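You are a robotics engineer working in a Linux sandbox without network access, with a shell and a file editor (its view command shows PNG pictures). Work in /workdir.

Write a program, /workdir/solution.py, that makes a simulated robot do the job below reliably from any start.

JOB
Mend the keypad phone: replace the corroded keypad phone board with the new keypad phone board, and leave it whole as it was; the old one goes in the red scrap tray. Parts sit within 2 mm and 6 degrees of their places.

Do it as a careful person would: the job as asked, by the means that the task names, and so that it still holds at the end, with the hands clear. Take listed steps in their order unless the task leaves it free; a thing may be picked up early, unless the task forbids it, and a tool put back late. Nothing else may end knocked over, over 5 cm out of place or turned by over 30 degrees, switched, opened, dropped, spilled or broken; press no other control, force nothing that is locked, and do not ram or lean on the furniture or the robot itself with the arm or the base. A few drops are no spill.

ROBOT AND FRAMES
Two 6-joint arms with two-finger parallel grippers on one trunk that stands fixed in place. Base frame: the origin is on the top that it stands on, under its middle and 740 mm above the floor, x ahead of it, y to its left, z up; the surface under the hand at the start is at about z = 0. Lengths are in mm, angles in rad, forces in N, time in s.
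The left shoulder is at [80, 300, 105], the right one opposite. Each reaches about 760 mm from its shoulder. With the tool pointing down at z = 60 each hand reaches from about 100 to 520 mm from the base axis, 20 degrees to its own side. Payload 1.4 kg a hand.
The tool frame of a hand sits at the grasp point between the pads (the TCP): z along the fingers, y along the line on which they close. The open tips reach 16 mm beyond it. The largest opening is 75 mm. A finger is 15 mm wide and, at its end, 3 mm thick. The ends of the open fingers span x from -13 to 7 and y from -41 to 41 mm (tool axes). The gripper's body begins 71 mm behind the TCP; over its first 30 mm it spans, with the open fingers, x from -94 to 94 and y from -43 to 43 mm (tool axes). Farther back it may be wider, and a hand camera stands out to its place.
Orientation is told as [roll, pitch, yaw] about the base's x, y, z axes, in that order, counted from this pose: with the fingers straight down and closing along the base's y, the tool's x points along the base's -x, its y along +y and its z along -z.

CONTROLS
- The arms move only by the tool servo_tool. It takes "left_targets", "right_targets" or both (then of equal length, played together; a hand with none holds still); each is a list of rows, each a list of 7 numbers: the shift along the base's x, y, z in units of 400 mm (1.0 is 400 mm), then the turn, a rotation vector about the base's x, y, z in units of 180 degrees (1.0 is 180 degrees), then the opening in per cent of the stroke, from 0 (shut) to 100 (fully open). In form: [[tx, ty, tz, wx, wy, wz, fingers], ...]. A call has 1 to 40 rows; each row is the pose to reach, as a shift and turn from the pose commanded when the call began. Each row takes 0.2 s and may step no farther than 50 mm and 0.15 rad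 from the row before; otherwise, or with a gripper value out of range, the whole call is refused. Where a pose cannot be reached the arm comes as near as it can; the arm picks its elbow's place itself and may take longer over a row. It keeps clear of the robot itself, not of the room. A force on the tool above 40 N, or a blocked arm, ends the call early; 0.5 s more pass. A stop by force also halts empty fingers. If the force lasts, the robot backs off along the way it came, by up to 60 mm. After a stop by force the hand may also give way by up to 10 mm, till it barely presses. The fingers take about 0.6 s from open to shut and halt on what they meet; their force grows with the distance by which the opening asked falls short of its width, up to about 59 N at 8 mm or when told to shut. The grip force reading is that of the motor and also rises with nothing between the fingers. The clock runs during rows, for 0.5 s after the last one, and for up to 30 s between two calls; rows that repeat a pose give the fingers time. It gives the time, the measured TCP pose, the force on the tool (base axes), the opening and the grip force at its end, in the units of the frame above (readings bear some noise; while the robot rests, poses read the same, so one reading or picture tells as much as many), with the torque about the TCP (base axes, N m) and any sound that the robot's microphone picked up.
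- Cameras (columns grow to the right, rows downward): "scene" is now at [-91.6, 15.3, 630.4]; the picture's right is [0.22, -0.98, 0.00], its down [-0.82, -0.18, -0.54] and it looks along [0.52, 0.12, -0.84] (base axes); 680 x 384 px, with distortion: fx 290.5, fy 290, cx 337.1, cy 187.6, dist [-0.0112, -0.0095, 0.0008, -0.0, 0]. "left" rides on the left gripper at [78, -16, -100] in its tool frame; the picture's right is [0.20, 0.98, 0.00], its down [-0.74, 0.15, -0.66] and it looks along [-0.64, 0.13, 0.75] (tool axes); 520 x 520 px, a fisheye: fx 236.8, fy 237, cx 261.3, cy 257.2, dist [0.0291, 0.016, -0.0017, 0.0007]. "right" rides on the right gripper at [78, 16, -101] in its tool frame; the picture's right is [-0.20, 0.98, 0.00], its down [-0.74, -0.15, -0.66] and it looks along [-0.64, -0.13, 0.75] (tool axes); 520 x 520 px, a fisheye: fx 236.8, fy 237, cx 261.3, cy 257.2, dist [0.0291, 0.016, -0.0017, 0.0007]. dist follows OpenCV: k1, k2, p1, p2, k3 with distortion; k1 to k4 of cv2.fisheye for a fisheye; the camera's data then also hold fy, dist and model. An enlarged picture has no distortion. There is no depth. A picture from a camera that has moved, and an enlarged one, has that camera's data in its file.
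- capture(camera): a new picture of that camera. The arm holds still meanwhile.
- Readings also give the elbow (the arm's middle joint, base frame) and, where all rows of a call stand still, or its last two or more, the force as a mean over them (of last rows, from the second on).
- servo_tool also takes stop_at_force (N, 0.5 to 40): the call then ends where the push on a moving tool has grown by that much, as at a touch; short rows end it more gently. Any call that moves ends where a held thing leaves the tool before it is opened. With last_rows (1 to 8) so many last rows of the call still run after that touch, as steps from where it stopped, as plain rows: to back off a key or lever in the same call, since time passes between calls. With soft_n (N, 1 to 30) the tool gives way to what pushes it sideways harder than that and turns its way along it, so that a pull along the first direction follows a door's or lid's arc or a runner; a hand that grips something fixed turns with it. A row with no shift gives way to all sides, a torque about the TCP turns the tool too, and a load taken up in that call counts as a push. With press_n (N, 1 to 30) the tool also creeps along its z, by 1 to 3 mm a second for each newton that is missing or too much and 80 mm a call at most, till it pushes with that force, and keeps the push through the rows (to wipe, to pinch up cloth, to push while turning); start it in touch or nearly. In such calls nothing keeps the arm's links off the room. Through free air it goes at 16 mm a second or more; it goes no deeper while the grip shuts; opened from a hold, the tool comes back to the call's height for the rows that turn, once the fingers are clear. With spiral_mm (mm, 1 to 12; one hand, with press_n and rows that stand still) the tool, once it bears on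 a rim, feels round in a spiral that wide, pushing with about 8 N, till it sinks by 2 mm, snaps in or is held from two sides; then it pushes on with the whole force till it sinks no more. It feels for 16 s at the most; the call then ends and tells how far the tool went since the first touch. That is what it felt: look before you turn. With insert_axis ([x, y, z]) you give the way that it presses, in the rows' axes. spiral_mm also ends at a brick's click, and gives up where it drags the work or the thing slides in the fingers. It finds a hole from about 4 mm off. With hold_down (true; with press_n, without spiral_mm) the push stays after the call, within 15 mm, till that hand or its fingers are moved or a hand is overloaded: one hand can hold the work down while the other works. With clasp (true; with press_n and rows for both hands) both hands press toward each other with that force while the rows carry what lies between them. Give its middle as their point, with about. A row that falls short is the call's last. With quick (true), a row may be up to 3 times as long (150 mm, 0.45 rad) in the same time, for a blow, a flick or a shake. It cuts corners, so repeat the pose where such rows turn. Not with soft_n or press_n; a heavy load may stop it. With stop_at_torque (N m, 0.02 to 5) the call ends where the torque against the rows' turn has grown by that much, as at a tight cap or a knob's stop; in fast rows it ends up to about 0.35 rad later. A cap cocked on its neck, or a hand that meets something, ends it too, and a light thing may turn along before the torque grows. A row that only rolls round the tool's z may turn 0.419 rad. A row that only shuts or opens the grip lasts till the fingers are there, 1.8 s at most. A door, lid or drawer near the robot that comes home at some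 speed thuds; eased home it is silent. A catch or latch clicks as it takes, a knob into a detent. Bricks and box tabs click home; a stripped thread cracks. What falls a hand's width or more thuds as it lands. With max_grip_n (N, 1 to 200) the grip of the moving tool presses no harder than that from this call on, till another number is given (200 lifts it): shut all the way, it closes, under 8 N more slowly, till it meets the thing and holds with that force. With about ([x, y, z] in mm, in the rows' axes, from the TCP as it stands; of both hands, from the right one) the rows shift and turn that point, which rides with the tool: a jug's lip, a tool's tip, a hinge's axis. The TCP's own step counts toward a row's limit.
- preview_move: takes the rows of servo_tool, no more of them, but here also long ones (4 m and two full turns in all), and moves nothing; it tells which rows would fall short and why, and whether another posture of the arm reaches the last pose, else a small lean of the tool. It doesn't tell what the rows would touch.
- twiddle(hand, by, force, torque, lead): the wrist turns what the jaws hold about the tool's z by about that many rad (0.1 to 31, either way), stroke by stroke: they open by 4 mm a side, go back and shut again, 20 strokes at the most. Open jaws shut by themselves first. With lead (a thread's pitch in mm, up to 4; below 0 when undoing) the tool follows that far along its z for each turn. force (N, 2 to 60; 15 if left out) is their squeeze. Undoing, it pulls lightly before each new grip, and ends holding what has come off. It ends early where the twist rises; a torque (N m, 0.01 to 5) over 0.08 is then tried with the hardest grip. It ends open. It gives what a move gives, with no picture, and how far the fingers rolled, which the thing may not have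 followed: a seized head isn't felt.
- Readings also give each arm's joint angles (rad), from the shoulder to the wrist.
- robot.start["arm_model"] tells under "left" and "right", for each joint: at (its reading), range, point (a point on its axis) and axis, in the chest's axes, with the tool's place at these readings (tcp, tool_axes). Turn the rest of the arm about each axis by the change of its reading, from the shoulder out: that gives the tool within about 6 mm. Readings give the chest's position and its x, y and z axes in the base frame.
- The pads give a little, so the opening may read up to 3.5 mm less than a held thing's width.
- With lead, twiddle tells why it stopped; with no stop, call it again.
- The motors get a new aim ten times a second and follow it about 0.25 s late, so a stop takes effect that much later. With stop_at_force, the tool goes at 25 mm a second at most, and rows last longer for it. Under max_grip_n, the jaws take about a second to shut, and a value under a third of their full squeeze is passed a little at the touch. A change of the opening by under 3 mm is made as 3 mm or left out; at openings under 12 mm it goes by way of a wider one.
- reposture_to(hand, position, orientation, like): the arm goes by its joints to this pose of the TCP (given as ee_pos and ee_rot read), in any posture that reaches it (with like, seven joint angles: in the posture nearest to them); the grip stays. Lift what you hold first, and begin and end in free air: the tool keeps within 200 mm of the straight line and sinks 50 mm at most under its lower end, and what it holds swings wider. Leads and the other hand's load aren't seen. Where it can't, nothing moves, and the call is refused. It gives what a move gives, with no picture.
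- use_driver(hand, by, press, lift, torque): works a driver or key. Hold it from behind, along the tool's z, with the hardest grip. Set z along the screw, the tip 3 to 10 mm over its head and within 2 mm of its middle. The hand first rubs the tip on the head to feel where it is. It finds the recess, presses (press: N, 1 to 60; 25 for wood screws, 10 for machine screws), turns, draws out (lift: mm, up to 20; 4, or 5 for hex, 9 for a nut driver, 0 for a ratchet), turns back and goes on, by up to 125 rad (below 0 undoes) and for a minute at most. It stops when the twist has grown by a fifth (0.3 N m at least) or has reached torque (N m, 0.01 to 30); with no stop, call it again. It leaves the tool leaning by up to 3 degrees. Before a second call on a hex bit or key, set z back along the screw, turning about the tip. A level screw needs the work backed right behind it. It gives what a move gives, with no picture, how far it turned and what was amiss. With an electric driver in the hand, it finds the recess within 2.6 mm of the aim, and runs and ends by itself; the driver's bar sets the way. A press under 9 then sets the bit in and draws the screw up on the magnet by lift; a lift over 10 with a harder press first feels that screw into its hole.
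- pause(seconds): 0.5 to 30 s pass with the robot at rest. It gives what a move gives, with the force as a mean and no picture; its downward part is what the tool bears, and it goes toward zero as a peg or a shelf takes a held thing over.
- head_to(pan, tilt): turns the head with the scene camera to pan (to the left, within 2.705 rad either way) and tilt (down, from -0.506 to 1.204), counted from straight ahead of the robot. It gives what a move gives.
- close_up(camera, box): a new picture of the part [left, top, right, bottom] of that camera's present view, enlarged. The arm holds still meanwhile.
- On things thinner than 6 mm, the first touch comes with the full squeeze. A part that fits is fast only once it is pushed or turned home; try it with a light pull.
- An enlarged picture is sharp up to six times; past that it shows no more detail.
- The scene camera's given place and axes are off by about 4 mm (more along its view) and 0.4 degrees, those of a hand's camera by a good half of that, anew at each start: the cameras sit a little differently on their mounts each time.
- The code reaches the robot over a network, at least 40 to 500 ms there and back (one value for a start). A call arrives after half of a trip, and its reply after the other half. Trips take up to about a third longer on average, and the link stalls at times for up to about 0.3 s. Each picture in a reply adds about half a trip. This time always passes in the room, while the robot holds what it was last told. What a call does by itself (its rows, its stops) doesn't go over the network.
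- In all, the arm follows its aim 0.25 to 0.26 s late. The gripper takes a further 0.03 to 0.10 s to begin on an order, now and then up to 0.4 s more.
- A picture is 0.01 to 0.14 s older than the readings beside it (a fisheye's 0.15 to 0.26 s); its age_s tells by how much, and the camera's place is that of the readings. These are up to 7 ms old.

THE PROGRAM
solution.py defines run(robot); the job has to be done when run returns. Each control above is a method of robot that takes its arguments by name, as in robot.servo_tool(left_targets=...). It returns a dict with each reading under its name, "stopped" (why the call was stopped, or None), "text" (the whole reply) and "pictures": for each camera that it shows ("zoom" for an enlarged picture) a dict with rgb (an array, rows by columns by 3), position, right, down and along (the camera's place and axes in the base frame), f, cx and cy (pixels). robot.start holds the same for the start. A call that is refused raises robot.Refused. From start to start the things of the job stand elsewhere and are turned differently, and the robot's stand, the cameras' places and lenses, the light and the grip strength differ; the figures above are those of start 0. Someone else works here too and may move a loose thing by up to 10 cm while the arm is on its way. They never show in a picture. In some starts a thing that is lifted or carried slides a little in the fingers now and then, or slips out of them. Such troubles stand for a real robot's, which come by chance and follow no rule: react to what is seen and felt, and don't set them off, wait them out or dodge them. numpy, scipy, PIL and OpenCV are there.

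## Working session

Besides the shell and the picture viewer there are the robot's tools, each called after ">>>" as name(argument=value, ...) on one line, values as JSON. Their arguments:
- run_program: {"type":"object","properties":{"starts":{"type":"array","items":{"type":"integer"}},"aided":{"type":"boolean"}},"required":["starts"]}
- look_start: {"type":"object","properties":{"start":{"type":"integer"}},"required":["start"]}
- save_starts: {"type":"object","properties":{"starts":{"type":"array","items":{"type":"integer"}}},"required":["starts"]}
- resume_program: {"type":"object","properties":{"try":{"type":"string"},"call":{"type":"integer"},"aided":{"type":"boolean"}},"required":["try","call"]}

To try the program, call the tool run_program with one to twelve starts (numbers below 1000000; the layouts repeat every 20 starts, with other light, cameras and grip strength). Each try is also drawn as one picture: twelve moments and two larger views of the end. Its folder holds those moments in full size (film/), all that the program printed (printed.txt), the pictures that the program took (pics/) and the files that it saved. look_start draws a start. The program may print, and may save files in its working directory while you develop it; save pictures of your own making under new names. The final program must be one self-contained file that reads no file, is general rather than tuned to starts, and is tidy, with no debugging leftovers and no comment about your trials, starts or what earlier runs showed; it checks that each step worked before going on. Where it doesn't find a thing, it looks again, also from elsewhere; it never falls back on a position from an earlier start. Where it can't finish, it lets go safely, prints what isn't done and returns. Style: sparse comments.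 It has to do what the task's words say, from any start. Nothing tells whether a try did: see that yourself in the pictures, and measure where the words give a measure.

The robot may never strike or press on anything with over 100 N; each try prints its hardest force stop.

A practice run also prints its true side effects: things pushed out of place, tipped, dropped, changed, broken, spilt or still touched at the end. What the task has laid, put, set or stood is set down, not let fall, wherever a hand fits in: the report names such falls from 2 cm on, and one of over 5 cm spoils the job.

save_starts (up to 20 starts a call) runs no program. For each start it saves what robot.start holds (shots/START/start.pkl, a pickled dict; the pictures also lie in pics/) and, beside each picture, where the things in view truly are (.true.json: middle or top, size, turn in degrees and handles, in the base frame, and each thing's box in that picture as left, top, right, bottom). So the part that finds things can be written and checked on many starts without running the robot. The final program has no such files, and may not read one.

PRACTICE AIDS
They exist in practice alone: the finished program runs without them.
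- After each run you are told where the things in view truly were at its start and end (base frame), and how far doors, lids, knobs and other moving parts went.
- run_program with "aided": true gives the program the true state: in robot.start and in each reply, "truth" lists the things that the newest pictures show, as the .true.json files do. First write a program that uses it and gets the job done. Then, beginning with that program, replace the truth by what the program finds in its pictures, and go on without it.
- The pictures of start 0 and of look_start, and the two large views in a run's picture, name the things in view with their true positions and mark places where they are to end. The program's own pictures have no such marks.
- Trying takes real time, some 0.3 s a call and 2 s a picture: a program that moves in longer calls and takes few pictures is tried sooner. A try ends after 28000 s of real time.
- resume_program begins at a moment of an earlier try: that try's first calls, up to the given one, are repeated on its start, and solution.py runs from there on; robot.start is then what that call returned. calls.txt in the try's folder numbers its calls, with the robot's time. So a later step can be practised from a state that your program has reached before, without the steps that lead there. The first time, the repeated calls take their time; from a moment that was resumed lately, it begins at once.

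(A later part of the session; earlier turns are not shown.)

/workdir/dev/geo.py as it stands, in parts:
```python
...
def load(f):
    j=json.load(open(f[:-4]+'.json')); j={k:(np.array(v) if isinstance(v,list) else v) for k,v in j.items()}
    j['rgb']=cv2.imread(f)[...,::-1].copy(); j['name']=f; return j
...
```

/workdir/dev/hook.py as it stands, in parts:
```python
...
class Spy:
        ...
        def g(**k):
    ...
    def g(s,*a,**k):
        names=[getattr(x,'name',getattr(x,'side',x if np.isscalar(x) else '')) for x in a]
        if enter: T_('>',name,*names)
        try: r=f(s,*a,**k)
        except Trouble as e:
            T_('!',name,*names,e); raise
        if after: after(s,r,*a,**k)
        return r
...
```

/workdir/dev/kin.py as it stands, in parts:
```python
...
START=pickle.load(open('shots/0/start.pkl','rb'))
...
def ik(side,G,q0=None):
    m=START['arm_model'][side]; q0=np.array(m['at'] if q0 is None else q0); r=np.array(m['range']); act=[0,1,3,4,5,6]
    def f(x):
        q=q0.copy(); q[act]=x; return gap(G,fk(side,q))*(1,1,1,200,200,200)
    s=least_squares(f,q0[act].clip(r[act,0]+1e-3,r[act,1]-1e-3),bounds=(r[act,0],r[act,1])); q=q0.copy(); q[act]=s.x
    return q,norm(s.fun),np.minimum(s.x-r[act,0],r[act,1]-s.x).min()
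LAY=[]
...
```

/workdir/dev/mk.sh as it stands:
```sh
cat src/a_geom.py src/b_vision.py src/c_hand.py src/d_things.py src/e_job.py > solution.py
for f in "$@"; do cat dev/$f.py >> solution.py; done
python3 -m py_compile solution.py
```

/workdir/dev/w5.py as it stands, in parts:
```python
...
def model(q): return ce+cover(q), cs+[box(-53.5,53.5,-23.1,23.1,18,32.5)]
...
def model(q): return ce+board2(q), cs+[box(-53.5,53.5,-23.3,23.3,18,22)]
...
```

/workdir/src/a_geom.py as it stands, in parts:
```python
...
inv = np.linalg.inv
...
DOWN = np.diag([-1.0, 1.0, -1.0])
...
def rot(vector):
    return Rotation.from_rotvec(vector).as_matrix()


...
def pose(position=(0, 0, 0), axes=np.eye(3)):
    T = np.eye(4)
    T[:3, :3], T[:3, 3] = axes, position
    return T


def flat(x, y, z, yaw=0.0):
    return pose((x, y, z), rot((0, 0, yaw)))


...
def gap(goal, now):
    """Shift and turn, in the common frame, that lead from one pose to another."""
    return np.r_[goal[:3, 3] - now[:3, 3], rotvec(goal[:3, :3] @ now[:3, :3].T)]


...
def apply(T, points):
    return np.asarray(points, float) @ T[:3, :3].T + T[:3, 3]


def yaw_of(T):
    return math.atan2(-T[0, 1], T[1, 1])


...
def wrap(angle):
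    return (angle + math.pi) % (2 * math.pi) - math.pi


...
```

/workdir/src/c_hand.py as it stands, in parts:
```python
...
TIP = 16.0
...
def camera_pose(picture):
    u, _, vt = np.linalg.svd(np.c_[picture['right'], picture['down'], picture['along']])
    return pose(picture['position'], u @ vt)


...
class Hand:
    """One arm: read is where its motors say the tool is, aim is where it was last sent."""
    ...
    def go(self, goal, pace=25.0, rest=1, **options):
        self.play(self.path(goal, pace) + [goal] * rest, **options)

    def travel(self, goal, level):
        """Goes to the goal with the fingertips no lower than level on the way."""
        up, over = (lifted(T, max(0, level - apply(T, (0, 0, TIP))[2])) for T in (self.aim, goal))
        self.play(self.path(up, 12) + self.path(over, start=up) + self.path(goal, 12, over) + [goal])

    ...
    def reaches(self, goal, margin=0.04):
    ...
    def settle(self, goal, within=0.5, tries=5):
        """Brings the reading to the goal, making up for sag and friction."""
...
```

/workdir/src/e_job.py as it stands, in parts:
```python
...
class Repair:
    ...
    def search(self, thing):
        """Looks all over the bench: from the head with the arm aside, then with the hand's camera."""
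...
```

```bash
cd /workdir && cat dev/e12.py dev/e11.py dev/common.py; cat dev/kin.py dev/see.py dev/lib.py
```

```text
def run(robot):
    L=Hand(robot,'left'); R=Hand(robot,'right'); R.go(pose((300,-400,150),DOWN))
    L.go(pose((330,0,80),DOWN))
    def rows(T): return [[*map(float, gap(T, L.aim) / np.repeat([400, math.pi], 3)),100]]
    for p,t in (((330,-50,80),0),((338,-159,76),12),((338,-159,76),18),((338,-159,30),12)):
        r=robot.preview_move(left_targets=rows(pose(p,rot((-math.radians(t),0,0))@DOWN))); print({k:v for k,v in r.items() if k not in('truth','pictures')})
    L.go(pose((338,-200,80),DOWN)); print({k:v for k,v in L.reply.items() if k not in('truth','pictures')})
    print(robot.start['arm_model']['left']['range'], L.joints)
    L.go(L.aim); print(L.read[:3,3], L.reply['text'][:300])
    r=robot.head_to(pan=0.3,tilt=1.0); print(list(r), list(r.get('pictures',{})))
    r=robot.capture(camera='scene'); print(list(r), {k:v for k,v in r['pictures']['scene'].items() if k!='rgb'})
    r=robot.close_up(camera='scene',box=[200,100,500,280]); print({k:(v if k!='rgb' else v.shape) for k,v in r['pictures']['zoom'].items()})
def run(robot):
    E=Exp(robot); L=E.L
    for k in range(4):
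        E.wedge(H=6)
        if k==0:
            L.go(E.seen@E.G(70)); E.look('first',True)
            E.grasp(24,18,53,55); rel=inv(E.seen)@L.read
        p=E.pull(L.aim.copy(),3); print(p)
        R=E.R; R.go(moved(E.Ra,np.r_[E.C[:3,:3]@(0,-12,8),0,0,0]),pace=6); R.go(lifted(R.aim,60)); R.go(pose((300,-400,150),DOWN)); R.jaws(75)
        if 'fro22' in p[3]: break
        print(E.reseat(rel))
    NB=tpose(robot.start,'new keypad phone board'); nb=NB[:3,3]
    err=E.seen@inv(tpose(robot.start,'phone clamp'))
    L.go(E.seen@lifted(rel,35)); E.top=23.3
    A=err@flat(310,nb[1]+110,0,0)
    L.go(A@E.G(55,18)); L.go(A@E.G(20,18)); L.go(A@E.G(0,18),pace=3,rest=3)
    L.jaws(58); L.go(lifted(L.aim,40),pace=8); L.jaws(75)
    B=err@NB
    for k,(P,rv) in enumerate([((0,0,55),(0,0,0)),((-10,0,50),(0,.45,0)),((10,20,55),(0,0,.9)),((10,-20,55),(0,0,-.9)),((30,0,50),(0,-.4,0))]):
        L.go(B@pose(P,rot(rv)@DOWN),rest=2); T=L.in_camera(B); L.shoot(apply(T,box(-62,62,-30,30,4,17))); E.keep('new',T)
    L.go(lifted(L.aim,30))
    L.go(E.seen@E.G(60)); E.first=True; E.look('open',True)
    E.grasp(20.7,0,50,20); print('board',L.opening,L.squeeze); rel=inv(E.seen)@L.read
    a=L.aim.copy(); z=L.read[2,3]; o=[]
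    for h in range(2,50,2):
        L.go(lifted(a,h),rest=1); o.append((h,round(float(L.read[2,3]-z),1),round(float(L.force[2]),1),*E.snd()))
        if L.read[2,3]-z>7: break
    print(o)
    t={x['name'][:12]:x['centre'] for x in robot.close_up(camera='left',box=[150,60,370,280])['truth'] if 'centre' in x}; print(t)
    L.shoot(apply(inv(L.mount),box(-55,55,-30,30,10,16))); E.keep('old_held')
    L.go(E.seen@lifted(rel,35)); TR=err@tpose(robot.start,'red scrap tray')
    tilt=np.interp(-TR[1,3],(100,150,200,230),(0,10,20,30)); Rt=TR[:3,:3]@rot((-math.radians(tilt),0,0))@DOWN
    def P(z): return pose(apply(TR,(0,0,z))-Rt[:,2]*16,Rt)
    L.go(P(60)); print('tray',deg(gap(P(60),L.read)).round(1)); T=L.in_camera(TR); L.shoot(apply(T,box(-80,80,-55,55,4,24))); E.keep('tray',T)
    L.go(P(30)); L.go(P(14),pace=3,rest=2); print(apply(inv(TR)@L.read,(0,0,16)),L.force); T=L.in_camera(TR); L.shoot(apply(T,box(-80,80,-55,55,4,24))); E.keep('tray',T)
    L.jaws(50); L.go(P(60),pace=8); T=L.in_camera(TR); L.shoot(apply(T,box(-80,80,-55,55,4,24))); E.keep('tray',T)
    E.top=22.2; L.go(E.seen@E.G(60)); E.first=True; E.look('empty',True); E.views('shell',(0,))
class Exp:
    def __init__(s, robot):
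        s.robot=robot; s.L=L=Hand(robot,'left'); s.log=[]
        f=L.calibrate()
        s.seen=tpose(robot.start,'phone clamp'); s.top=32.9; s.first=True
    def G(s,z,x=0,y=0): return pose((x,y,z+16),DOWN)
    def keep(s,tag,T=None):
        L=s.L; s.log.append(dict(tag=tag,pic=L.picture,T=T,force=L.force,opening=L.opening,read=L.read,mount=L.mount,aim=L.aim,squeeze=L.squeeze))
        pickle.dump(s.log,open('log.pkl','wb'))
    def look(s,tag,quiet=False,extra=()):
        L=s.L; T=L.in_camera(s.seen); sh=L.shoot(apply(T,box(-75,75,-50,50,18,31)))
        if s.first: T=clamp_guess(sh,T)
        others=[faces_of(box(-53.8,53.8,-23.3,23.3,18,s.top))]+[faces_of(apply(inv(s.seen)@L.read,b)) for b in extra]
        f=search_shape([sh],CLAMP,T,(3,3,5,.05,.05,.02) if s.first else (1.5,1.5,2,.02,.02,.01),tries=120,others=others); s.first=False
        s.seen=L.read@L.mount@f.T; new=inv(s.seen)@L.read
        if not quiet: print(tag,round(f.share,2),'tip',apply(new,(0,0,16)),'ang',np.degrees(rotvec(new[:3,:3]@DOWN)),'f',L.force,'aim-read',(L.aim-L.read)[:3,3],'op',L.opening,L.squeeze,L.stopped or '')
        s.keep(tag,f.T); return f
    def detail(s,tag,xs=(-30,30),T=None,r=32,z=27):
        L=s.L; T=L.in_camera(s.seen if T is None else T)
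        for x in xs:
            L.shoot(apply(T,box(x-r,x+r,-27,27,z-3,z+3))); s.keep(tag+'_d',T)
    def views(s,tag,xs=(-30,30)):
        L=s.L; L.jaws(75)
        for k,(P,rv) in enumerate([((0,0,70),(0,0,0)),((-10,0,60),(0,.45,0)),((10,20,70),(0,0,.9)),((10,-20,70),(0,0,-.9))]):
            L.go(s.seen@pose(P,rot(rv)@DOWN),rest=2); s.first=True; s.look(tag+str(k),True); s.detail(tag+str(k),xs)
        L.go(s.seen@s.G(50)); s.first=True; s.look('back',True)
    def grasp(s,z,x,opening,force=25):
        L=s.L; L.grip=opening
        L.settle(s.seen@s.G(s.top+5,x)); s.look('hover',True)
        L.settle(s.seen@s.G(s.top+3,x)); s.look('hover',True)
        L.settle(s.seen@s.G(z,x)); s.look('down',True)
        L.jaws(0,rest=8,max_grip_n=force); s.look('shut',True)
    def lift(s,hs=(4,10,20),extra=()):
        L=s.L; a=L.aim.copy(); z=L.read[2,3]; o=[]
        for h in range(4,80,3):
            L.go(lifted(a,h),pace=2,rest=2); o.append((h,round(float(L.read[2,3]-z),1),round(float(L.force[2]),1)))
            if L.read[2,3]-z>7: break
        print(o[-3:]); s.look('lifted',True,extra=extra)
    def aside(s,x,y,opening,tag):
        L=s.L; err=s.seen@inv(tpose(s.robot.start,'phone clamp'))
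        L.go(lifted(L.aim,20)); A=err@flat(x,y,0,0)
        L.go(A@s.G(60)); L.shoot(apply(inv(L.mount),box(-75,60,-30,30,10,16))); s.keep(tag+'_held')
        L.go(A@s.G(20)); L.go(A@s.G(-12),pace=3,stop_at_force=5); print('set',apply(inv(A)@L.read,(0,0,16)),L.force,L.stopped)
        L.shoot(apply(inv(L.mount),box(-75,60,-30,30,10,16))); s.keep(tag+'_set')
        L.jaws(opening); L.go(lifted(L.aim,30),pace=8); L.jaws(75)
        L.shoot(apply(inv(L.mount),box(-75,60,-30,30,40,46))); s.keep(tag+'_lying')
    def hold(s,press=22):
        R=s.R=Hand(s.robot,'right'); f=R.calibrate()
        C=tpose(s.robot.start,'phone clamp')
        def P(C,z):
            p=apply(C,(0,-39,z)); az=math.atan2(p[1]+300,p[0]-60)-math.pi/2
            A=C[:3,:3]@rot((0,0,.5*wrap(az-yaw_of(C))))@rot((math.radians(50),0,0))@DOWN
            return pose(p-A[:,2]*16,A)
        R.go(lifted(R.aim,20)); R.go(P(C,90))
        for k,z in enumerate((45,26,None)):
            T=R.in_camera(C); sh=R.shoot(apply(T,box(-75,75,-50,50,18,31)))
            if k==0: T=clamp_guess(sh,T)
            f=search_shape([sh],CLAMP,T,(3,3,5,.05,.05,.02),tries=120,others=[faces_of(box(-53.8,53.8,-23.3,23.3,18,s.top))])
            C=R.read@R.mount@f.T; pass
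            s.log.append(dict(tag='R',pic=R.picture,T=f.T))
            if z: R.grip=0 if k else 75; R.settle(P(C,z),within=1.5)
        a=R.aim.copy(); R.go(lifted(a,-11),pace=3,rest=2); b=R.aim.copy(); r0=R.read
        R.play([R.bent(b,(0,0,-f)) for f in np.linspace(1,press,10)]); print('hold',R.force,deg(gap(R.aim,R.read)).round(),(R.stopped or '')[:20]); s.Ra=a
    def unhold(s):
        R=s.R; R.go(lifted(s.Ra,10),pace=6); R.go(lifted(s.Ra,80)); R.go(pose((300,-400,150),DOWN))
    def what(s):
        r=s.robot.close_up(camera='left',box=[150,60,370,280]); t={x['name'][:8]:x['centre'][2] for x in r['truth'] if 'centre' in x}
        return ' '.join(f"{k[-3:]}{t.get(k,0):.0f}" for k in ('phone cl','blue fro','black mi','blue bat'))
    def snd(s):
        r=s.L.reply; return [ (k,r[k]) for k in r if 'sound' in k or 'heard' in k or 'micro' in k]
    def reseat(s,rel,press=28):
        L=s.L; ex=[box(-54,54,-24,24,5,22)]
        L.settle(s.seen@lifted(rel,17),within=1.5); s.look('re',True,ex); L.settle(s.seen@lifted(rel,15),within=.8); s.look('re',True,ex)
        L.settle(s.seen@lifted(rel,14),within=.6); a=lifted(L.aim,-14)
        L.play([moved(lifted(a,14-k),np.r_[.6*(-1)**k,.6*(-1)**(k//2),0,0,0,0]) for k in range(18)]); x=s.snd()
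        L.play([L.bent(a,(0,0,-f)) for f in np.linspace(5,press,8)]); f=L.force[2]; x+=s.snd(); L.play(L.path(a,10)+L.shake(a,.7,8))
        return x, s.what()
    def pull(s,a,step,torque=(0,0,0),upto=60):
        L=s.L; z=L.read[2,3]; last=0
        T,J=L.kinematics(L.joints); tq=s.seen[:3,:3]@np.array(torque,float)
        b=moved(a,gap(L.kinematics(L.joints+np.insert(J[3:].T@tq/STIFFNESS,2,0))[0],T))
        L.go(b,pace=5); h=0
        while h<upto:
            h+=step if h>=12 else 6
            L.go(lifted(b,h),pace=50,rest=1)
            if L.read[2,3]-z>7: break
            last=L.force[2]
        return h,round(float(last),1),L.moment.round(2).tolist(),s.what()
    def rlook(s,first=False):
        R=s.R; T=R.in_camera(s.C); sh=R.shoot(apply(T,box(-75,75,-50,50,18,31)))
        if first: T=clamp_guess(sh,T)
        f=search_shape([sh],CLAMP,T,(3,3,5,.05,.05,.02),tries=120,others=[faces_of(box(-53.8,53.8,-23.3,23.3,18,s.top))])
        s.C=R.read@R.mount@f.T; s.log.append(dict(tag='R',pic=R.picture,T=f.T))
        return apply(inv(s.C)@R.read,(0,0,16))
    def wedge(s,H=5,press=10,tilt=45,X=-4,mix=.3):
        R=s.R=Hand(s.robot,'right'); f=R.calibrate(); s.C=tpose(s.robot.start,'phone clamp')
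        def P(y,z):
            C=s.C; p=apply(C,(X,y,z)); az=math.atan2(p[1]+300,p[0]-60)-math.pi/2
            A=C[:3,:3]@rot((0,0,mix*wrap(az-yaw_of(C))))@rot((math.radians(tilt),0,0))@DOWN
            return pose(p-A[:,2]*16,A)
        R.go(lifted(R.aim,20)); R.go(P(-50,90)); s.rlook(True)
        R.settle(P(-42,45),within=2); s.rlook(); R.grip=0
        R.settle(P(-35,26),within=1); s.rlook()
        R.settle(P(-32,21),within=1); p0=s.rlook(); s.Ra=R.aim.copy()
        a=moved(R.aim,gap(P(-26,19),R.read)); ey=s.C[:3,1]; ez=s.C[:3,2]
        b=R.bent(R.aim,-2*ez); c=R.bent(a,H*ey-2*ez); d=R.bent(a,H*ey-press*ez)
        R.go(b,pace=4); p1=s.rlook(); R.go(c,pace=4); p2=s.rlook(); R.go(d,pace=8,rest=0); p3=s.rlook()
        print('wedge',p0,p1,p2,p3,s.C[:3,:3].T@R.force,(R.stopped or '')[:20])
        R.shoot(apply(R.in_camera(s.C),box(-15,15,-35,-15,18,33))); s.log.append(dict(tag='Rd',pic=R.picture,T=R.in_camera(s.C)))
exec(open('dev/lib.py').read())
START=pickle.load(open('shots/0/start.pkl','rb'))
def fk(side,q):
    m=START['arm_model'][side]; T=np.eye(4)
    for axis,point,at,now in zip(m['axis'],m['point'],m['at'],q):
        if norm(axis)>0:
            R=rot(np.array(axis)/norm(axis)*(now-at)); T=T@pose(point-R@point,R)
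    return pose((0,0,105))@T@pose(m['tcp'],np.array(m['tool_axes']).T)
def ik(side,G,q0=None):
    m=START['arm_model'][side]; q0=np.array(m['at'] if q0 is None else q0); r=np.array(m['range']); act=[0,1,3,4,5,6]
    def f(x):
        q=q0.copy(); q[act]=x; return gap(G,fk(side,q))*(1,1,1,200,200,200)
    s=least_squares(f,q0[act].clip(r[act,0]+1e-3,r[act,1]-1e-3),bounds=(r[act,0],r[act,1])); q=q0.copy(); q[act]=s.x
    return q,norm(s.fun),np.minimum(s.x-r[act,0],r[act,1]-s.x).min()
LAY=[]
for s in range(20):
    t={x['name']:x for x in json.load(open(f'shots/{s}/pics/000_scene.true.json'))['things']}
    LAY.append(t)
if __name__=='__main__':
    for k,v in START['arm_model']['right'].items(): print(k,v)
    print(fk('right',START['right_joint angles']))
    for s,t in enumerate(LAY):
        g=lambda n:(t[n]['centre'][:2],t[n]['yaw']+90) if n in t else None
        print(s,g('phone clamp'),g('new keypad phone board'),g('red scrap tray'),g('water damage lesson board'),g('leaflet'))
exec(open('dev/lib.py').read())
run=sys.argv[1]; run=sorted(glob.glob(f'runs/{run}*'))[-1] if not run.startswith('runs') else run
log=pickle.load(open(run+'/log.pkl','rb'))
SH={len(s.points):s for s in (make_clamp().shape,make_back().shape,make_board('').shape,make_tray().shape,finger_outline(75))}
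ims=[]
for n in map(int,sys.argv[4:]):
    es=[e for e in log if e['n']==n]
    if not es: print('none',n); continue
    im=None; sc=float(sys.argv[3])
    for size in {e['size'] for e in es}:
        e=max((e for e in es if e['size']==size),key=lambda e:e['share']); sh=SH[size]
        if len(sys.argv)>1 and 'T0' in e and __import__('os').environ.get('G'): im=overlay(e['pic'],e['T0'],sh,e['others'],sc,(255,0,255),im)
        im=overlay(e['pic'],e['T'],sh,e['others'],sc,(0,255,0),im)
    cv2.putText(im,f"{n} "+' '.join(f"{e['share']:.2f}" for e in es),(4,14),0,.5,(255,255,0),1); ims.append(im)
tile(ims,int(sys.argv[2]))
import sys,glob,pickle,json,time; sys.path.insert(0,'dev')
from geo import load,camT,rect,grid,save,back,proj,tf
for _f in ('src/a_geom.py','src/b_vision.py','src/c_hand.py','src/d_things.py'): exec(open(_f).read())
def overlay(p,T,shape,others=(),scale=1,col=(0,255,0),im=None):
    s=Shot(p); P=shape.points[shape.visible(inv(T)[:3,3],others)]
    if im is None: im=cv2.resize(p['rgb'],None,fx=scale,fy=scale,interpolation=cv2.INTER_CUBIC)
    for u,v in (s.project(apply(T,P))+0.5)*scale-0.5:
        if 0<=u<im.shape[1]-1 and 0<=v<im.shape[0]-1: cv2.circle(im,(int(round(u)),int(round(v))),0 if scale<1.5 else 1,col,-1)
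    return im
def tile(ims,cols,f='pics/m.png'):
    h=max(i.shape[0] for i in ims); w=max(i.shape[1] for i in ims)
    W=np.zeros((h*((len(ims)+cols-1)//cols),w*min(cols,len(ims)),3),np.uint8)
    for k,i in enumerate(ims): W[k//cols*h:k//cols*h+i.shape[0],k%cols*w:k%cols*w+i.shape[1]]=i
    save(f,W)
def half(p):
    p=dict(p); p['cx']=p['cx']-.4; p['cy']=p['cy']-.4; return p
def tonepic(v):
    col=dict(orange=(255,120,0),gold=(200,200,0),green=(0,255,0),blue=(0,80,255),red=(255,0,0),mat=(90,90,90))
    return sum(v.tones[k][...,None]*np.array(c) for k,c in col.items()).clip(0,255).astype(np.uint8)
np.set_printoptions(precision=2, suppress=True, linewidth=180)
```

```bash
cd /workdir && ls runs/022_start15/pics | head -30; cat runs/022_start15/printed.txt | head -20; cat > dev/t20.py <<'E'
exec(open('dev/kin.py').read())
for k,v in START['arm_model']['right'].items(): print(k,v)
log=pickle.load(open('runs/022_start15/log.pkl','rb'))
for e in log[:12]:
    print(e['n'], e['pic']['position'], e['pic']['along'], round(e['share'],2))
E
python3 dev/t20.py
```

```text
000_left.json
000_left.png
000_right.json
000_right.png
000_scene.json
000_scene.png
001_zoom.json
001_zoom.png
002_zoom.json
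002_zoom.png
003_scene.json
003_scene.png
004_zoom.json
004_zoom.png
007_left.json
007_left.png
008_zoom.json
008_zoom.png
012_right.json
012_right.png
014_zoom.json
014_zoom.png
023_zoom.json
023_zoom.png
029_left.json
029_left.png
030_zoom.json
030_zoom.png
035_right.json
035_right.png
the phone clamp is not where it was; trying again
REACH 63 row 9 (row 9: the arm would meet the other arm; short by 3.0 mm and 0.017 rad)
pull 14.5; REACH 74 row 1 (row 1: the arm would meet the other arm; short by 7.0 mm and 0.0 rad)
REACH 82 row 4 (row 4: the arm would meet the other arm; short by 7.0 mm and 0.052 rad)
REACH 84 row 1 (row 1: the arm would meet the other arm; short by 13.0 mm and 0.087 rad)
REACH 90 row 2 (row 2: the arm would meet the other arm; short by 7.0 mm and 0.0 rad)
REACH 92 row 1 (row 1: the arm would meet the other arm; short by 11.0 mm and 0.0 rad)
REACH 96 row 1 (row 1: the arm would meet the other arm; short by 11.0 mm and 0.0 rad)
REACH 99 row 1 (row 1: the arm would meet the other arm; short by 11.0 mm and 0.0 rad)
REACH 101 row 1 (row 1: the arm would meet the other arm; short by 11.0 mm and 0.0 rad)
REACH 104 row 1 (row 1: the arm would meet the other arm; short by 11.0 mm and 0.0 rad)
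REACH 107 row 1 (row 1: the arm would meet the other arm; short by 11.0 mm and 0.0 rad)
REACH 110 row 1 (row 1: the arm would meet the other arm; short by 10.0 mm and 0.0 rad)
REACH 115 row 1 (row 1: the arm would meet the other arm; short by 11.0 mm and 0.0 rad)
REACH 119 row 1 (row 1: the arm would meet the other arm; short by 11.0 mm and 0.0 rad)
REACH 121 row 1 (row 1: the arm would meet the other arm; short by 10.0 mm and 0.0 rad)
REACH 125 row 1 (row 1: the arm would meet the other arm; short by 11.0 mm and 0.0 rad)
REACH 127 row 1 (row 1: the arm would meet the other arm; short by 11.0 mm and 0.0 rad)
CRASH py", line 1018, in g
    try: r=f(s,*a,**k)
at [0.0075, 0.46373, 0.0, 1.2898, 1.42209, 1.56364, 0.00384]
range [[-2.58309, 3.01942], [-1.53589, 2.05949], [0.0, 0.0], [0.03491, 3.05433], [-1.53589, 1.53589], [0.03491, 3.10669], [-2.05949, 2.05949]]
point [[60.0, -300.0, -40.9], [80.0, -299.8, 0.0], [80.0, -299.8, 0.0], [198.1, -298.9, 236.2], [449.9, -297.1, 250.6], [486.9, -296.8, 175.3], [446.2, -296.9, 141.4]]
axis [[0.0, 0.0, 1.0], [-0.0075, 1.0, 0.0], [0.0, 0.0, 0.0], [-0.0075, 1.0, 0.0], [-0.0075, 1.0, 0.0], [-0.9994, -0.0075, 0.0339], [-0.034, 0.007, -0.9994]]
slides [False, False, False, False, False, False, False]
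tcp [397.8, -296.1, 12.0]
tool_axes [[-0.9994, -0.0036, 0.034], [-0.0033, 1.0, 0.0071], [-0.034, 0.007, -0.9994]]
[[  -1.     -0.     -0.03  397.78]
 [  -0.      1.      0.01 -296.37]
 [   0.03    0.01   -1.    116.87]
 [   0.      0.      0.      1.  ]]
0 ([302.0, 92.0], -19.0) ([332.0, 281.0], 1.0) ([338.0, -159.0], 1.0) ([354.0, 111.0], 1.0) ([640.0, 186.0], 1.0)
1 ([315.0, 36.0], 23.0) ([345.0, 270.0], 0.0) ([345.0, -170.0], 0.0) ([365.0, 100.0], 0.0) ([636.0, 91.0], 0.0)
2 ([387.0, 91.0], -25.0) ([328.0, 335.0], 1.0) ([337.0, -105.0], 1.0) ([351.0, 166.0], 1.0) ([635.0, 150.0], 0.0)
3 ([409.0, 55.0], 20.0) ([318.0, 261.0], 2.0) ([336.0, -179.0], 2.0) ([345.0, 92.0], 2.0) ([635.0, 100.0], 0.0)
4 ([331.0, 88.0], 35.0) ([340.0, 300.0], 0.0) ([343.0, -140.0], 0.0) ([361.0, 130.0], 0.0) ([642.0, 174.0], 0.0)
5 ([365.0, 175.0], 11.0) ([281.0, 371.0], 0.0) ([279.0, -69.0], 0.0) ([300.0, 201.0], 0.0) ([583.0, 259.0], 1.0)
6 ([393.0, 69.0], -19.0) ([339.0, 322.0], -1.0) ([330.0, -118.0], -1.0) ([355.0, 152.0], -1.0) ([638.0, 77.0], -1.0)
7 ([367.0, 154.0], -42.0) ([329.0, 299.0], 1.0) ([337.0, -141.0], 1.0) ([352.0, 130.0], 1.0) ([635.0, 150.0], 0.0)
8 ([323.0, 82.0], -18.0) ([339.0, 322.0], -1.0) ([335.0, -118.0], -1.0) ([357.0, 151.0], -1.0) ([635.0, 150.0], 0.0)
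9 ([336.0, 150.0], 20.0) ([322.0, 271.0], 2.0) ([334.0, -169.0], 2.0) ([347.0, 101.0], 2.0) ([642.0, 136.0], -1.0)
10 ([352.0, 86.0], 11.0) ([325.0, 341.0], 1.0) ([333.0, -98.0], 1.0) ([348.0, 172.0], 1.0) ([635.0, 200.0], 0.0)
11 ([346.0, 30.0], 7.0) ([338.0, 276.0], 0.0) ([334.0, -164.0], 0.0) ([356.0, 105.0], 0.0) ([639.0, 98.0], -1.0)
12 ([402.0, 68.0], -38.0) ([328.0, 307.0], -1.0) ([323.0, -133.0], -1.0) ([346.0, 137.0], -1.0) ([635.0, 144.0], -1.0)
13 ([320.0, 111.0], -19.0) ([345.0, 320.0], 0.0) ([345.0, -120.0], 0.0) ([365.0, 150.0], 0.0) ([635.0, 150.0], 0.0)
14 ([395.0, 73.0], -10.0) ([331.0, 315.0], 1.0) ([335.0, -125.0], 1.0) ([352.0, 145.0], 1.0) ([635.0, 150.0], 0.0)
15 ([363.0, 74.0], 53.0) ([334.0, 214.0], -1.0) ([326.0, -226.0], -1.0) ([351.0, 44.0], -1.0) ([635.0, 50.0], 0.0)
16 ([322.0, 44.0], -39.0) ([281.0, 295.0], 1.0) ([286.0, -145.0], 1.0) ([303.0, 126.0], 1.0) ([593.0, 117.0], 0.0)
17 ([300.0, 185.0], -5.0) ([288.0, 310.0], 0.0) ([289.0, -130.0], 0.0) ([309.0, 140.0], 0.0) ([585.0, 150.0], 0.0)
18 ([313.0, 98.0], -37.0) ([273.0, 286.0], 0.0) ([275.0, -154.0], 0.0) ([294.0, 116.0], 0.0) ([587.0, 85.0], -2.0)
19 ([330.0, 59.0], -34.0) ([345.0, 320.0], 0.0) ([345.0, -120.0], 0.0) ([365.0, 150.0], 0.0) ([639.0, 102.0], -1.0)
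at [0.0075, 0.46373, 0.0, 1.2898, 1.42209, 1.56364, 0.00384]
range [[-2.58309, 3.01942], [-1.53589, 2.05949], [0.0, 0.0], [0.03491, 3.05433], [-1.53589, 1.53589], [0.03491, 3.10669], [-2.05949, 2.05949]]
point [[60.0, -300.0, -40.9], [80.0, -299.8, 0.0], [80.0, -299.8, 0.0], [198.1, -298.9, 236.2], [449.9, -297.1, 250.6], [486.9, -296.8, 175.3], [446.2, -296.9, 141.4]]
axis [[0.0, 0.0, 1.0], [-0.0075, 1.0, 0.0], [0.0, 0.0, 0.0], [-0.0075, 1.0, 0.0], [-0.0075, 1.0, 0.0], [-0.9994, -0.0075, 0.0339], [-0.034, 0.007, -0.9994]]
slides [False, False, False, False, False, False, False]
tcp [397.8, -296.1, 12.0]
tool_axes [[-0.9994, -0.0036, 0.034], [-0.0033, 1.0, 0.0071], [-0.034, 0.007, -0.9994]]
1 [322.6 280.7 205.7] [ 0.63  0.13 -0.77] 0.98
2 [ 323.  -280.7  223.6] [ 0.63 -0.13 -0.77] 0.98
7 [331.1   3.  185.1] [ 0.31  0.58 -0.76] 0.96
12 [392.4 -19.5 147.1] [ 0.52  0.74 -0.43] 0.69
18 [373.4 -35.2 150.2] [ 0.47  0.74 -0.49] 0.39
18 [373.4 -35.2 150.2] [ 0.47  0.74 -0.49] 0.4
24 [325.7  -1.4 186.9] [ 0.3   0.58 -0.76] 0.96
29 [384.  -22.3 153.1] [ 0.55  0.74 -0.39] 0.93
31 [349.8 -34.6 135.3] [ 0.45  0.69 -0.56] 0.98
37 [342.9 -31.8 118.1] [ 0.46  0.69 -0.56] 0.95
41 [337.6 -28.2 113.2] [ 0.46  0.69 -0.56] 0.97
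45 [325.3  -2.  187.8] [ 0.3   0.58 -0.76] 0.93
```

```bash
cd /workdir && cat > dev/x1.py <<'E'

np.set_printoptions(precision=1, suppress=True, linewidth=200)
import re
def run(robot):
    L=Hand(robot,'left'); R=Hand(robot,'right')
    def bp(C,y,z,tilt=45,mix=.3,X=-4):
        tips=apply(C,(X,y,z)); away=tips-R.model['point'][0]
        sw=mix*wrap(math.atan2(away[1],away[0])-math.pi/2-yaw_of(C))
        return pose(tips,C[:3,:3]@rot((0,0,sw))@rot((math.radians(tilt),0,0))@DOWN)@pose((0,0,-TIP))
    def miss(H): g=gap(H.aim,H.read); return np.r_[g[:3],np.degrees(g[3:])]
    C=flat(365,90,0,math.radians(53))
    R.travel(bp(C,-50,85),90); print('A',miss(R),R.stopped,R.joints)
    R.go(bp(C,-50,70)); print('B',miss(R),R.stopped,R.joints)
    for C in (flat(363,74,50,math.radians(53)),flat(402,68,50,math.radians(-38)),flat(409,55,50,math.radians(20))):
        R.go(bp(C,-90,40)); print('C',miss(R))
        for XL,lean in ((18,0),(18,10),(0,0),(0,10)):
            G=C@pose((XL,0,24),rot((0,-math.radians(lean),0))@DOWN)@pose((0,0,-TIP))
            if not L.reaches(G,0): print('no reach',XL,lean); continue
            L.grip=46; L.settle(G,2,2); out=[]
            for tilt,mix in ((45,.3),(45,0),(52,.3),(52,0)):
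                ys=list(range(-50,10,2))
                rows=[[*map(float,gap(bp(C,y,18.5,tilt,mix),R.aim)/np.repeat([400,math.pi],3)),0] for y in ys]
                t=robot.preview_move(right_targets=rows)['text']
                m=re.search(r'row (\d+)',t)
                out.append((tilt,mix,ys[int(m.group(1))-1] if m else None,'other' in t))
            print(round(math.degrees(yaw_of(C))),XL,lean,out,L.stopped)
    print(t[:600])
E
sh dev/mk.sh x1
```

```text
(no output)
```

>>> run_program(starts=[15], aided=true)

```text
start 15: the program ran to its end; ended at 73 s after 62 calls; force stops 1, the hardest at 40 N; side effects: none; picture: runs/023_start15/film.png
truly, at the start (base frame, mm): phone clamp middle [363.0, 74.0, 18.0], turned -37.0 degrees; new keypad phone board middle [334.0, 214.0, 15.0], turned -91.0 degrees; blue front shell middle [363.0, 74.0, 22.0], turned -37.0 degrees; black middle frame middle [363.0, 74.0, 26.0], turned -37.0 degrees; blue battery cover middle [363.0, 74.0, 31.0], turned -37.0 degrees; red scrap tray inside top [326.0, -226.0, 8.0], turned -91.0 degrees; red scrap tray middle [326.0, -226.0, 14.0], turned -91.0 degrees; water damage lesson board middle [351.0, 44.0, 7.0], turned -91.0 degrees; leaflet middle [635.0, 50.0, 133.0], turned -90.0 degrees
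truly, at the end (base frame, mm): phone clamp middle [363.0, 74.0, 18.0], turned -37.0 degrees; new keypad phone board middle [334.0, 214.0, 15.0], turned -91.0 degrees; blue front shell middle [363.0, 74.0, 22.0], turned -37.0 degrees; black middle frame middle [363.0, 74.0, 26.0], turned -37.0 degrees; blue battery cover middle [363.0, 74.0, 31.0], turned -37.0 degrees; red scrap tray inside top [326.0, -226.0, 8.0], turned -91.0 degrees; water damage lesson board middle [351.0, 44.0, 7.0], turned -91.0 degrees; red scrap tray middle [326.0, -226.0, 14.0], turned -91.0 degrees; leaflet middle [654.0, 55.0, 133.0], turned -87.0 degrees
A [-21.9 -11.2  -5.2  -3.9   7.4   0.1] False [0.5 1.  0.  0.6 1.3 0.8 0.2]
B [-3.9 -0.9  4.5  0.1  0.6  0.1] False [0.5 1.  0.  0.6 1.3 0.8 0.2]
C [0. 0. 0. 0. 0. 0.]
53 18 0 [(45, 0.3, None, False), (45, 0, -50, False), (52, 0.3, None, False), (52, 0, -50, False)] stopped in row 7 (right hand): the force on the tool passed its limit at 40 N (the readings are from after the stop); the commanded pose is now the measured one
53 18 10 [(45, 0.3, -50, True), (45, 0, -50, False), (52, 0.3, -36, True), (52, 0, -50, False)] True
53 0 0 [(45, 0.3, None, False), (45, 0, -50, False), (52, 0.3, None, False), (52, 0, -50, False)] False
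53 0 10 [(45, 0.3, -4, True), (45, 0, -50, False), (52, 0.3, None, False), (52, 0, -50, False)] False
C [-31.7  21.1  28.3  -1.5   0.6   6.7]
no reach 18 0
-38 18 10 [(45, 0.3, None, False), (45, 0, None, False), (52, 0.3, None, False), (52, 0, None, False)] False
-38 0 0 [(45, 0.3, None, False), (45, 0, None, False), (52, 0.3, None, False), (52, 0, None, False)] False
-38 0 10 [(45, 0.3, None, False), (45, 0, None, False), (52, 0.3, None, False), (52, 0, None, False)] False
C [ 6.   1.2 30.3 -0.3 -3.3 -0. ]
20 18 0 [(45, 0.3, None, False), (45, 0, None, False), (52, 0.3, None, False), (52, 0, None, False)] False
20 18 10 [(45, 0.3, None, False), (45, 0, None, False), (52, 0.3, None, False), (52, 0, None, False)] False
20 0 0 [(45, 0.3, None, False), (45, 0, None, False), (52, 0.3, None, False), (52, 0, None, False)] False
20 0 10 [(45, 0.3, None, False), (45, 0, -2, True), (52, 0.3, None, False), (52, 0, None, False)] False
every row is in reach
```

View /workdir/runs/023_start15/film.png

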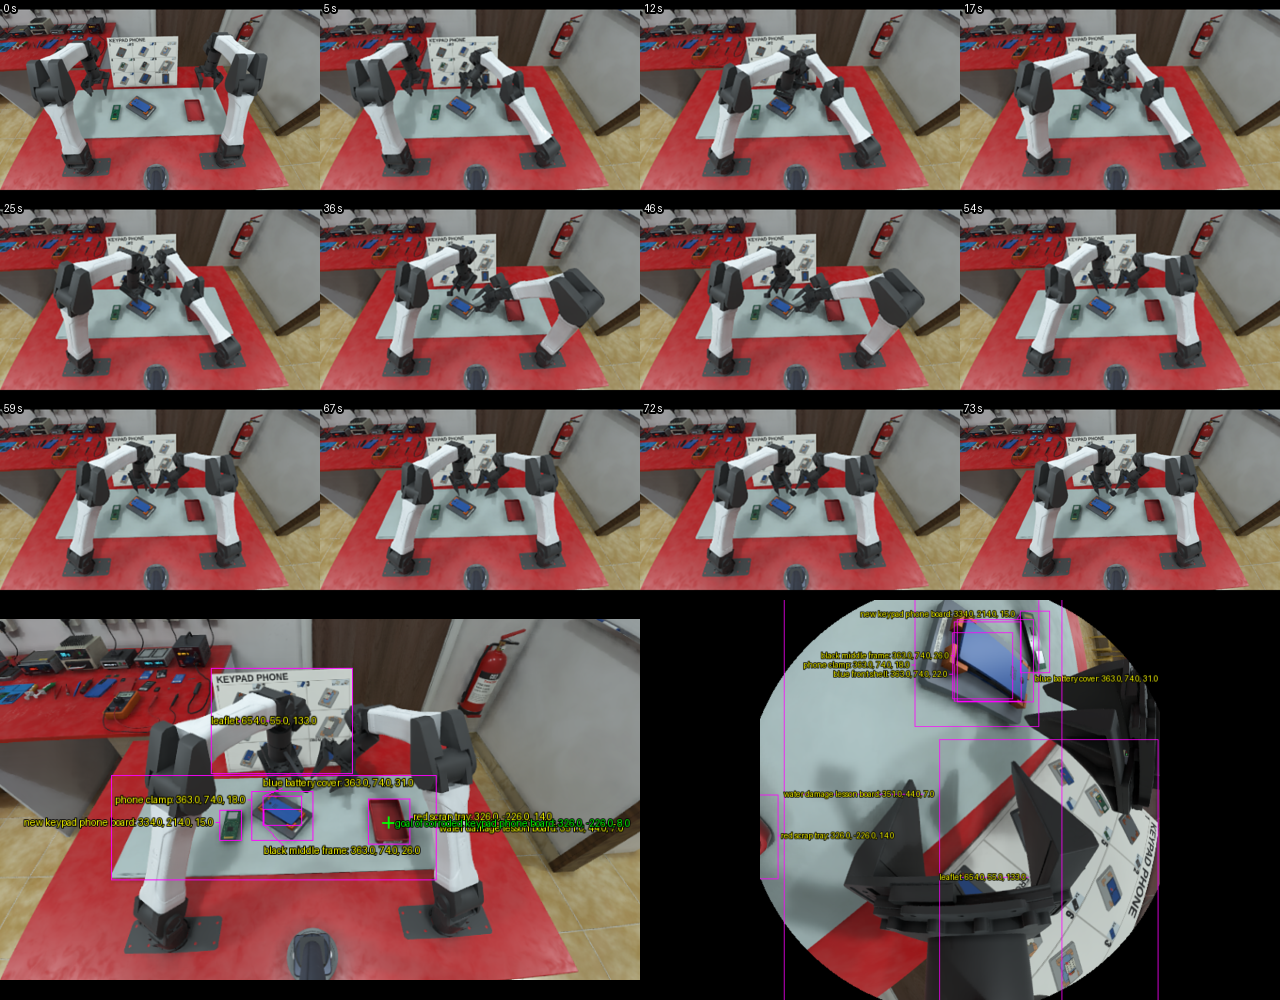

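```bash
cd /workdir && head -30 runs/023_start15/calls.txt; ls runs/023_start15/film
```

```text
1 4.0 s servo_tool
2 5.2 s servo_tool
3 6.4 s servo_tool
4 8.5 s servo_tool
5 8.7 s preview_move
6 8.9 s preview_move
7 9.1 s preview_move
8 9.3 s preview_move
9 11.8 s servo_tool
10 12.0 s preview_move
11 12.2 s preview_move
12 12.4 s preview_move
13 12.6 s preview_move
14 16.9 s servo_tool
15 20.6 s servo_tool
16 20.8 s preview_move
17 21.0 s preview_move
18 21.2 s preview_move
19 21.4 s preview_move
20 25.3 s servo_tool
21 25.4 s preview_move
22 25.6 s preview_move
23 25.8 s preview_move
24 26.0 s preview_move
25 29.3 s servo_tool
26 36.0 s servo_tool
27 36.2 s preview_move
28 36.4 s preview_move
29 36.6 s preview_move
30 36.8 s preview_move
00_0s.png
01_5s.png
02_12s.png
03_17s.png
04_25s.png
05_36s.png
06_46s.png
07_54s.png
08_59s.png
09_67s.png
10_72s.png
11_73s.png
```

```bash
cd /workdir && cat > dev/t20.py <<'E'
exec(open('dev/kin.py').read())
import json
def cam(n):
    j=json.load(open(f'runs/022_start15/pics/{n}.json')); return camera_pose(j)
S=pickle.load(open('shots/15/start.pkl','rb'))
rd=pose(S['right_ee_pos'], Rotation.from_euler('xyz', S['right_ee_rot']).as_matrix() @ DOWN)
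M=inv(rd)@camera_pose(S['pictures']['right'])
def bp(C,y,z,tilt=45,mix=.3,X=4):
    tips=apply(C,(X,y,z)); away=tips-(60,-300,0)
    sw=mix*wrap(math.atan2(away[1],away[0])-math.pi/2-yaw_of(C))
    return pose(tips,C[:3,:3]@rot((0,0,sw))@rot((math.radians(tilt),0,0))@DOWN)@pose((0,0,-TIP))
for n,G in (('012_right',bp(flat(362,70,0,math.radians(52)),-50,85)),('035_right',bp(flat(362,70,0,math.radians(52)),-50,85))):
    T=cam(n)@inv(M); g=gap(G,T); print(n,g[:3],np.degrees(g[3:]),ik('right',G)[0],ik('right',T)[0])
for s,t in enumerate(LAY):
    c=t['phone clamp']; C=flat(*c['centre'][:2],0,math.radians(c['yaw']+90))
    o=[]
    for mix in (.3,.5,.7):
        for yz in ((-50,85),(-23.5,18.5)):
            q,e,m=ik('right',bp(C,*yz,mix=mix,X=-4)); o.append(f'{q[3]:.2f}/{m:.2f}')
    print(s,c['centre'][:2],c['yaw']+90,o, round(math.degrees(wrap(math.atan2(C[1,3]+300,C[0,3]-60)-math.pi/2-yaw_of(C)))))
E
python3 dev/t20.py 2>&1 | tail -22
```

```text
012_right [ 1.04  3.56 -2.13] [0.18 0.54 0.79] [0.51 0.98 0.   0.69 1.36 0.79 0.15] [0.5  0.93 0.   0.77 1.32 0.8  0.16]
035_right [-35.64 -20.71 -12.35] [-10.89  11.14   1.12] [0.51 0.98 0.   0.69 1.36 0.79 0.15] [0.49 0.89 0.   0.85 1.01 0.72 0.18]
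0 [302.0, 92.0] -19.0 ['2.23/0.77', '2.28/0.75', '2.25/0.72', '2.30/0.70', '2.27/0.67', '2.32/0.66'] -13
1 [315.0, 36.0] 23.0 ['1.84/0.83', '1.98/0.85', '2.04/0.94', '2.16/0.89', '2.20/0.86', '2.31/0.74'] -60
2 [387.0, 91.0] -25.0 ['2.03/0.77', '2.06/0.75', '2.05/0.72', '2.08/0.70', '2.08/0.66', '2.10/0.65'] -15
3 [409.0, 55.0] 20.0 ['1.41/0.77', '1.55/0.85', '1.68/0.96', '1.79/0.98', '1.87/0.94', '1.97/0.92'] -65
4 [331.0, 88.0] 35.0 ['1.43/0.71', '1.59/0.82', '1.72/0.92', '1.85/0.94', '1.94/0.98', '2.05/0.96'] -70
5 [365.0, 175.0] 11.0 ['1.42/1.00', '1.48/1.02', '1.58/0.96', '1.63/0.93', '1.70/0.80', '1.74/0.78'] -44
6 [393.0, 69.0] -19.0 ['2.01/0.89', '2.05/0.86', '2.06/0.80', '2.10/0.78', '2.10/0.71', '2.14/0.70'] -23
7 [367.0, 154.0] -42.0 ['1.96/0.47', '1.97/0.47', '1.96/0.50', '1.96/0.50', '1.95/0.53', '1.96/0.52'] 8
8 [323.0, 82.0] -18.0 ['2.20/0.82', '2.25/0.79', '2.22/0.76', '2.27/0.73', '2.25/0.69', '2.30/0.68'] -17
9 [336.0, 150.0] 20.0 ['1.49/0.92', '1.58/0.95', '1.68/1.05', '1.76/1.02', '1.82/0.85', '1.89/0.83'] -52
10 [352.0, 86.0] 11.0 ['1.77/0.93', '1.86/0.96', '1.92/1.05', '2.00/1.01', '2.04/0.86', '2.11/0.84'] -48
11 [346.0, 30.0] 7.0 ['1.96/0.91', '2.07/0.94', '2.10/0.95', '2.20/0.85', '2.22/0.84', '2.31/0.75'] -48
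12 [402.0, 68.0] -38.0 ['2.12/0.64', '2.14/0.63', '2.12/0.63', '2.15/0.62', '2.13/0.61', '2.15/0.60'] -5
13 [320.0, 111.0] -19.0 ['2.13/0.76', '2.17/0.74', '2.15/0.71', '2.19/0.70', '2.17/0.66', '2.21/0.65'] -13
14 [395.0, 73.0] -10.0 ['1.91/1.01', '1.96/0.97', '1.98/0.88', '2.03/0.86', '2.05/0.76', '2.09/0.74'] -32
15 [363.0, 74.0] 53.0 ['0.71/0.17', '1.08/0.51', '1.36/0.76', '1.57/0.85', '1.73/1.02', '1.89/1.03'] -92
16 [322.0, 44.0] -39.0 ['2.40/0.58', '2.46/0.57', '2.39/0.59', '2.46/0.58', '2.39/0.60', '2.45/0.59'] 2
17 [300.0, 185.0] -5.0 ['1.84/0.84', '1.86/0.82', '1.88/0.77', '1.90/0.75', '1.92/0.69', '1.94/0.68'] -21
18 [313.0, 98.0] -37.0 ['2.27/0.52', '2.31/0.52', '2.26/0.54', '2.30/0.54', '2.26/0.56', '2.30/0.56'] 5
19 [330.0, 59.0] -34.0 ['2.32/0.64', '2.38/0.62', '2.33/0.63', '2.38/0.62', '2.33/0.62', '2.38/0.61'] -3
```

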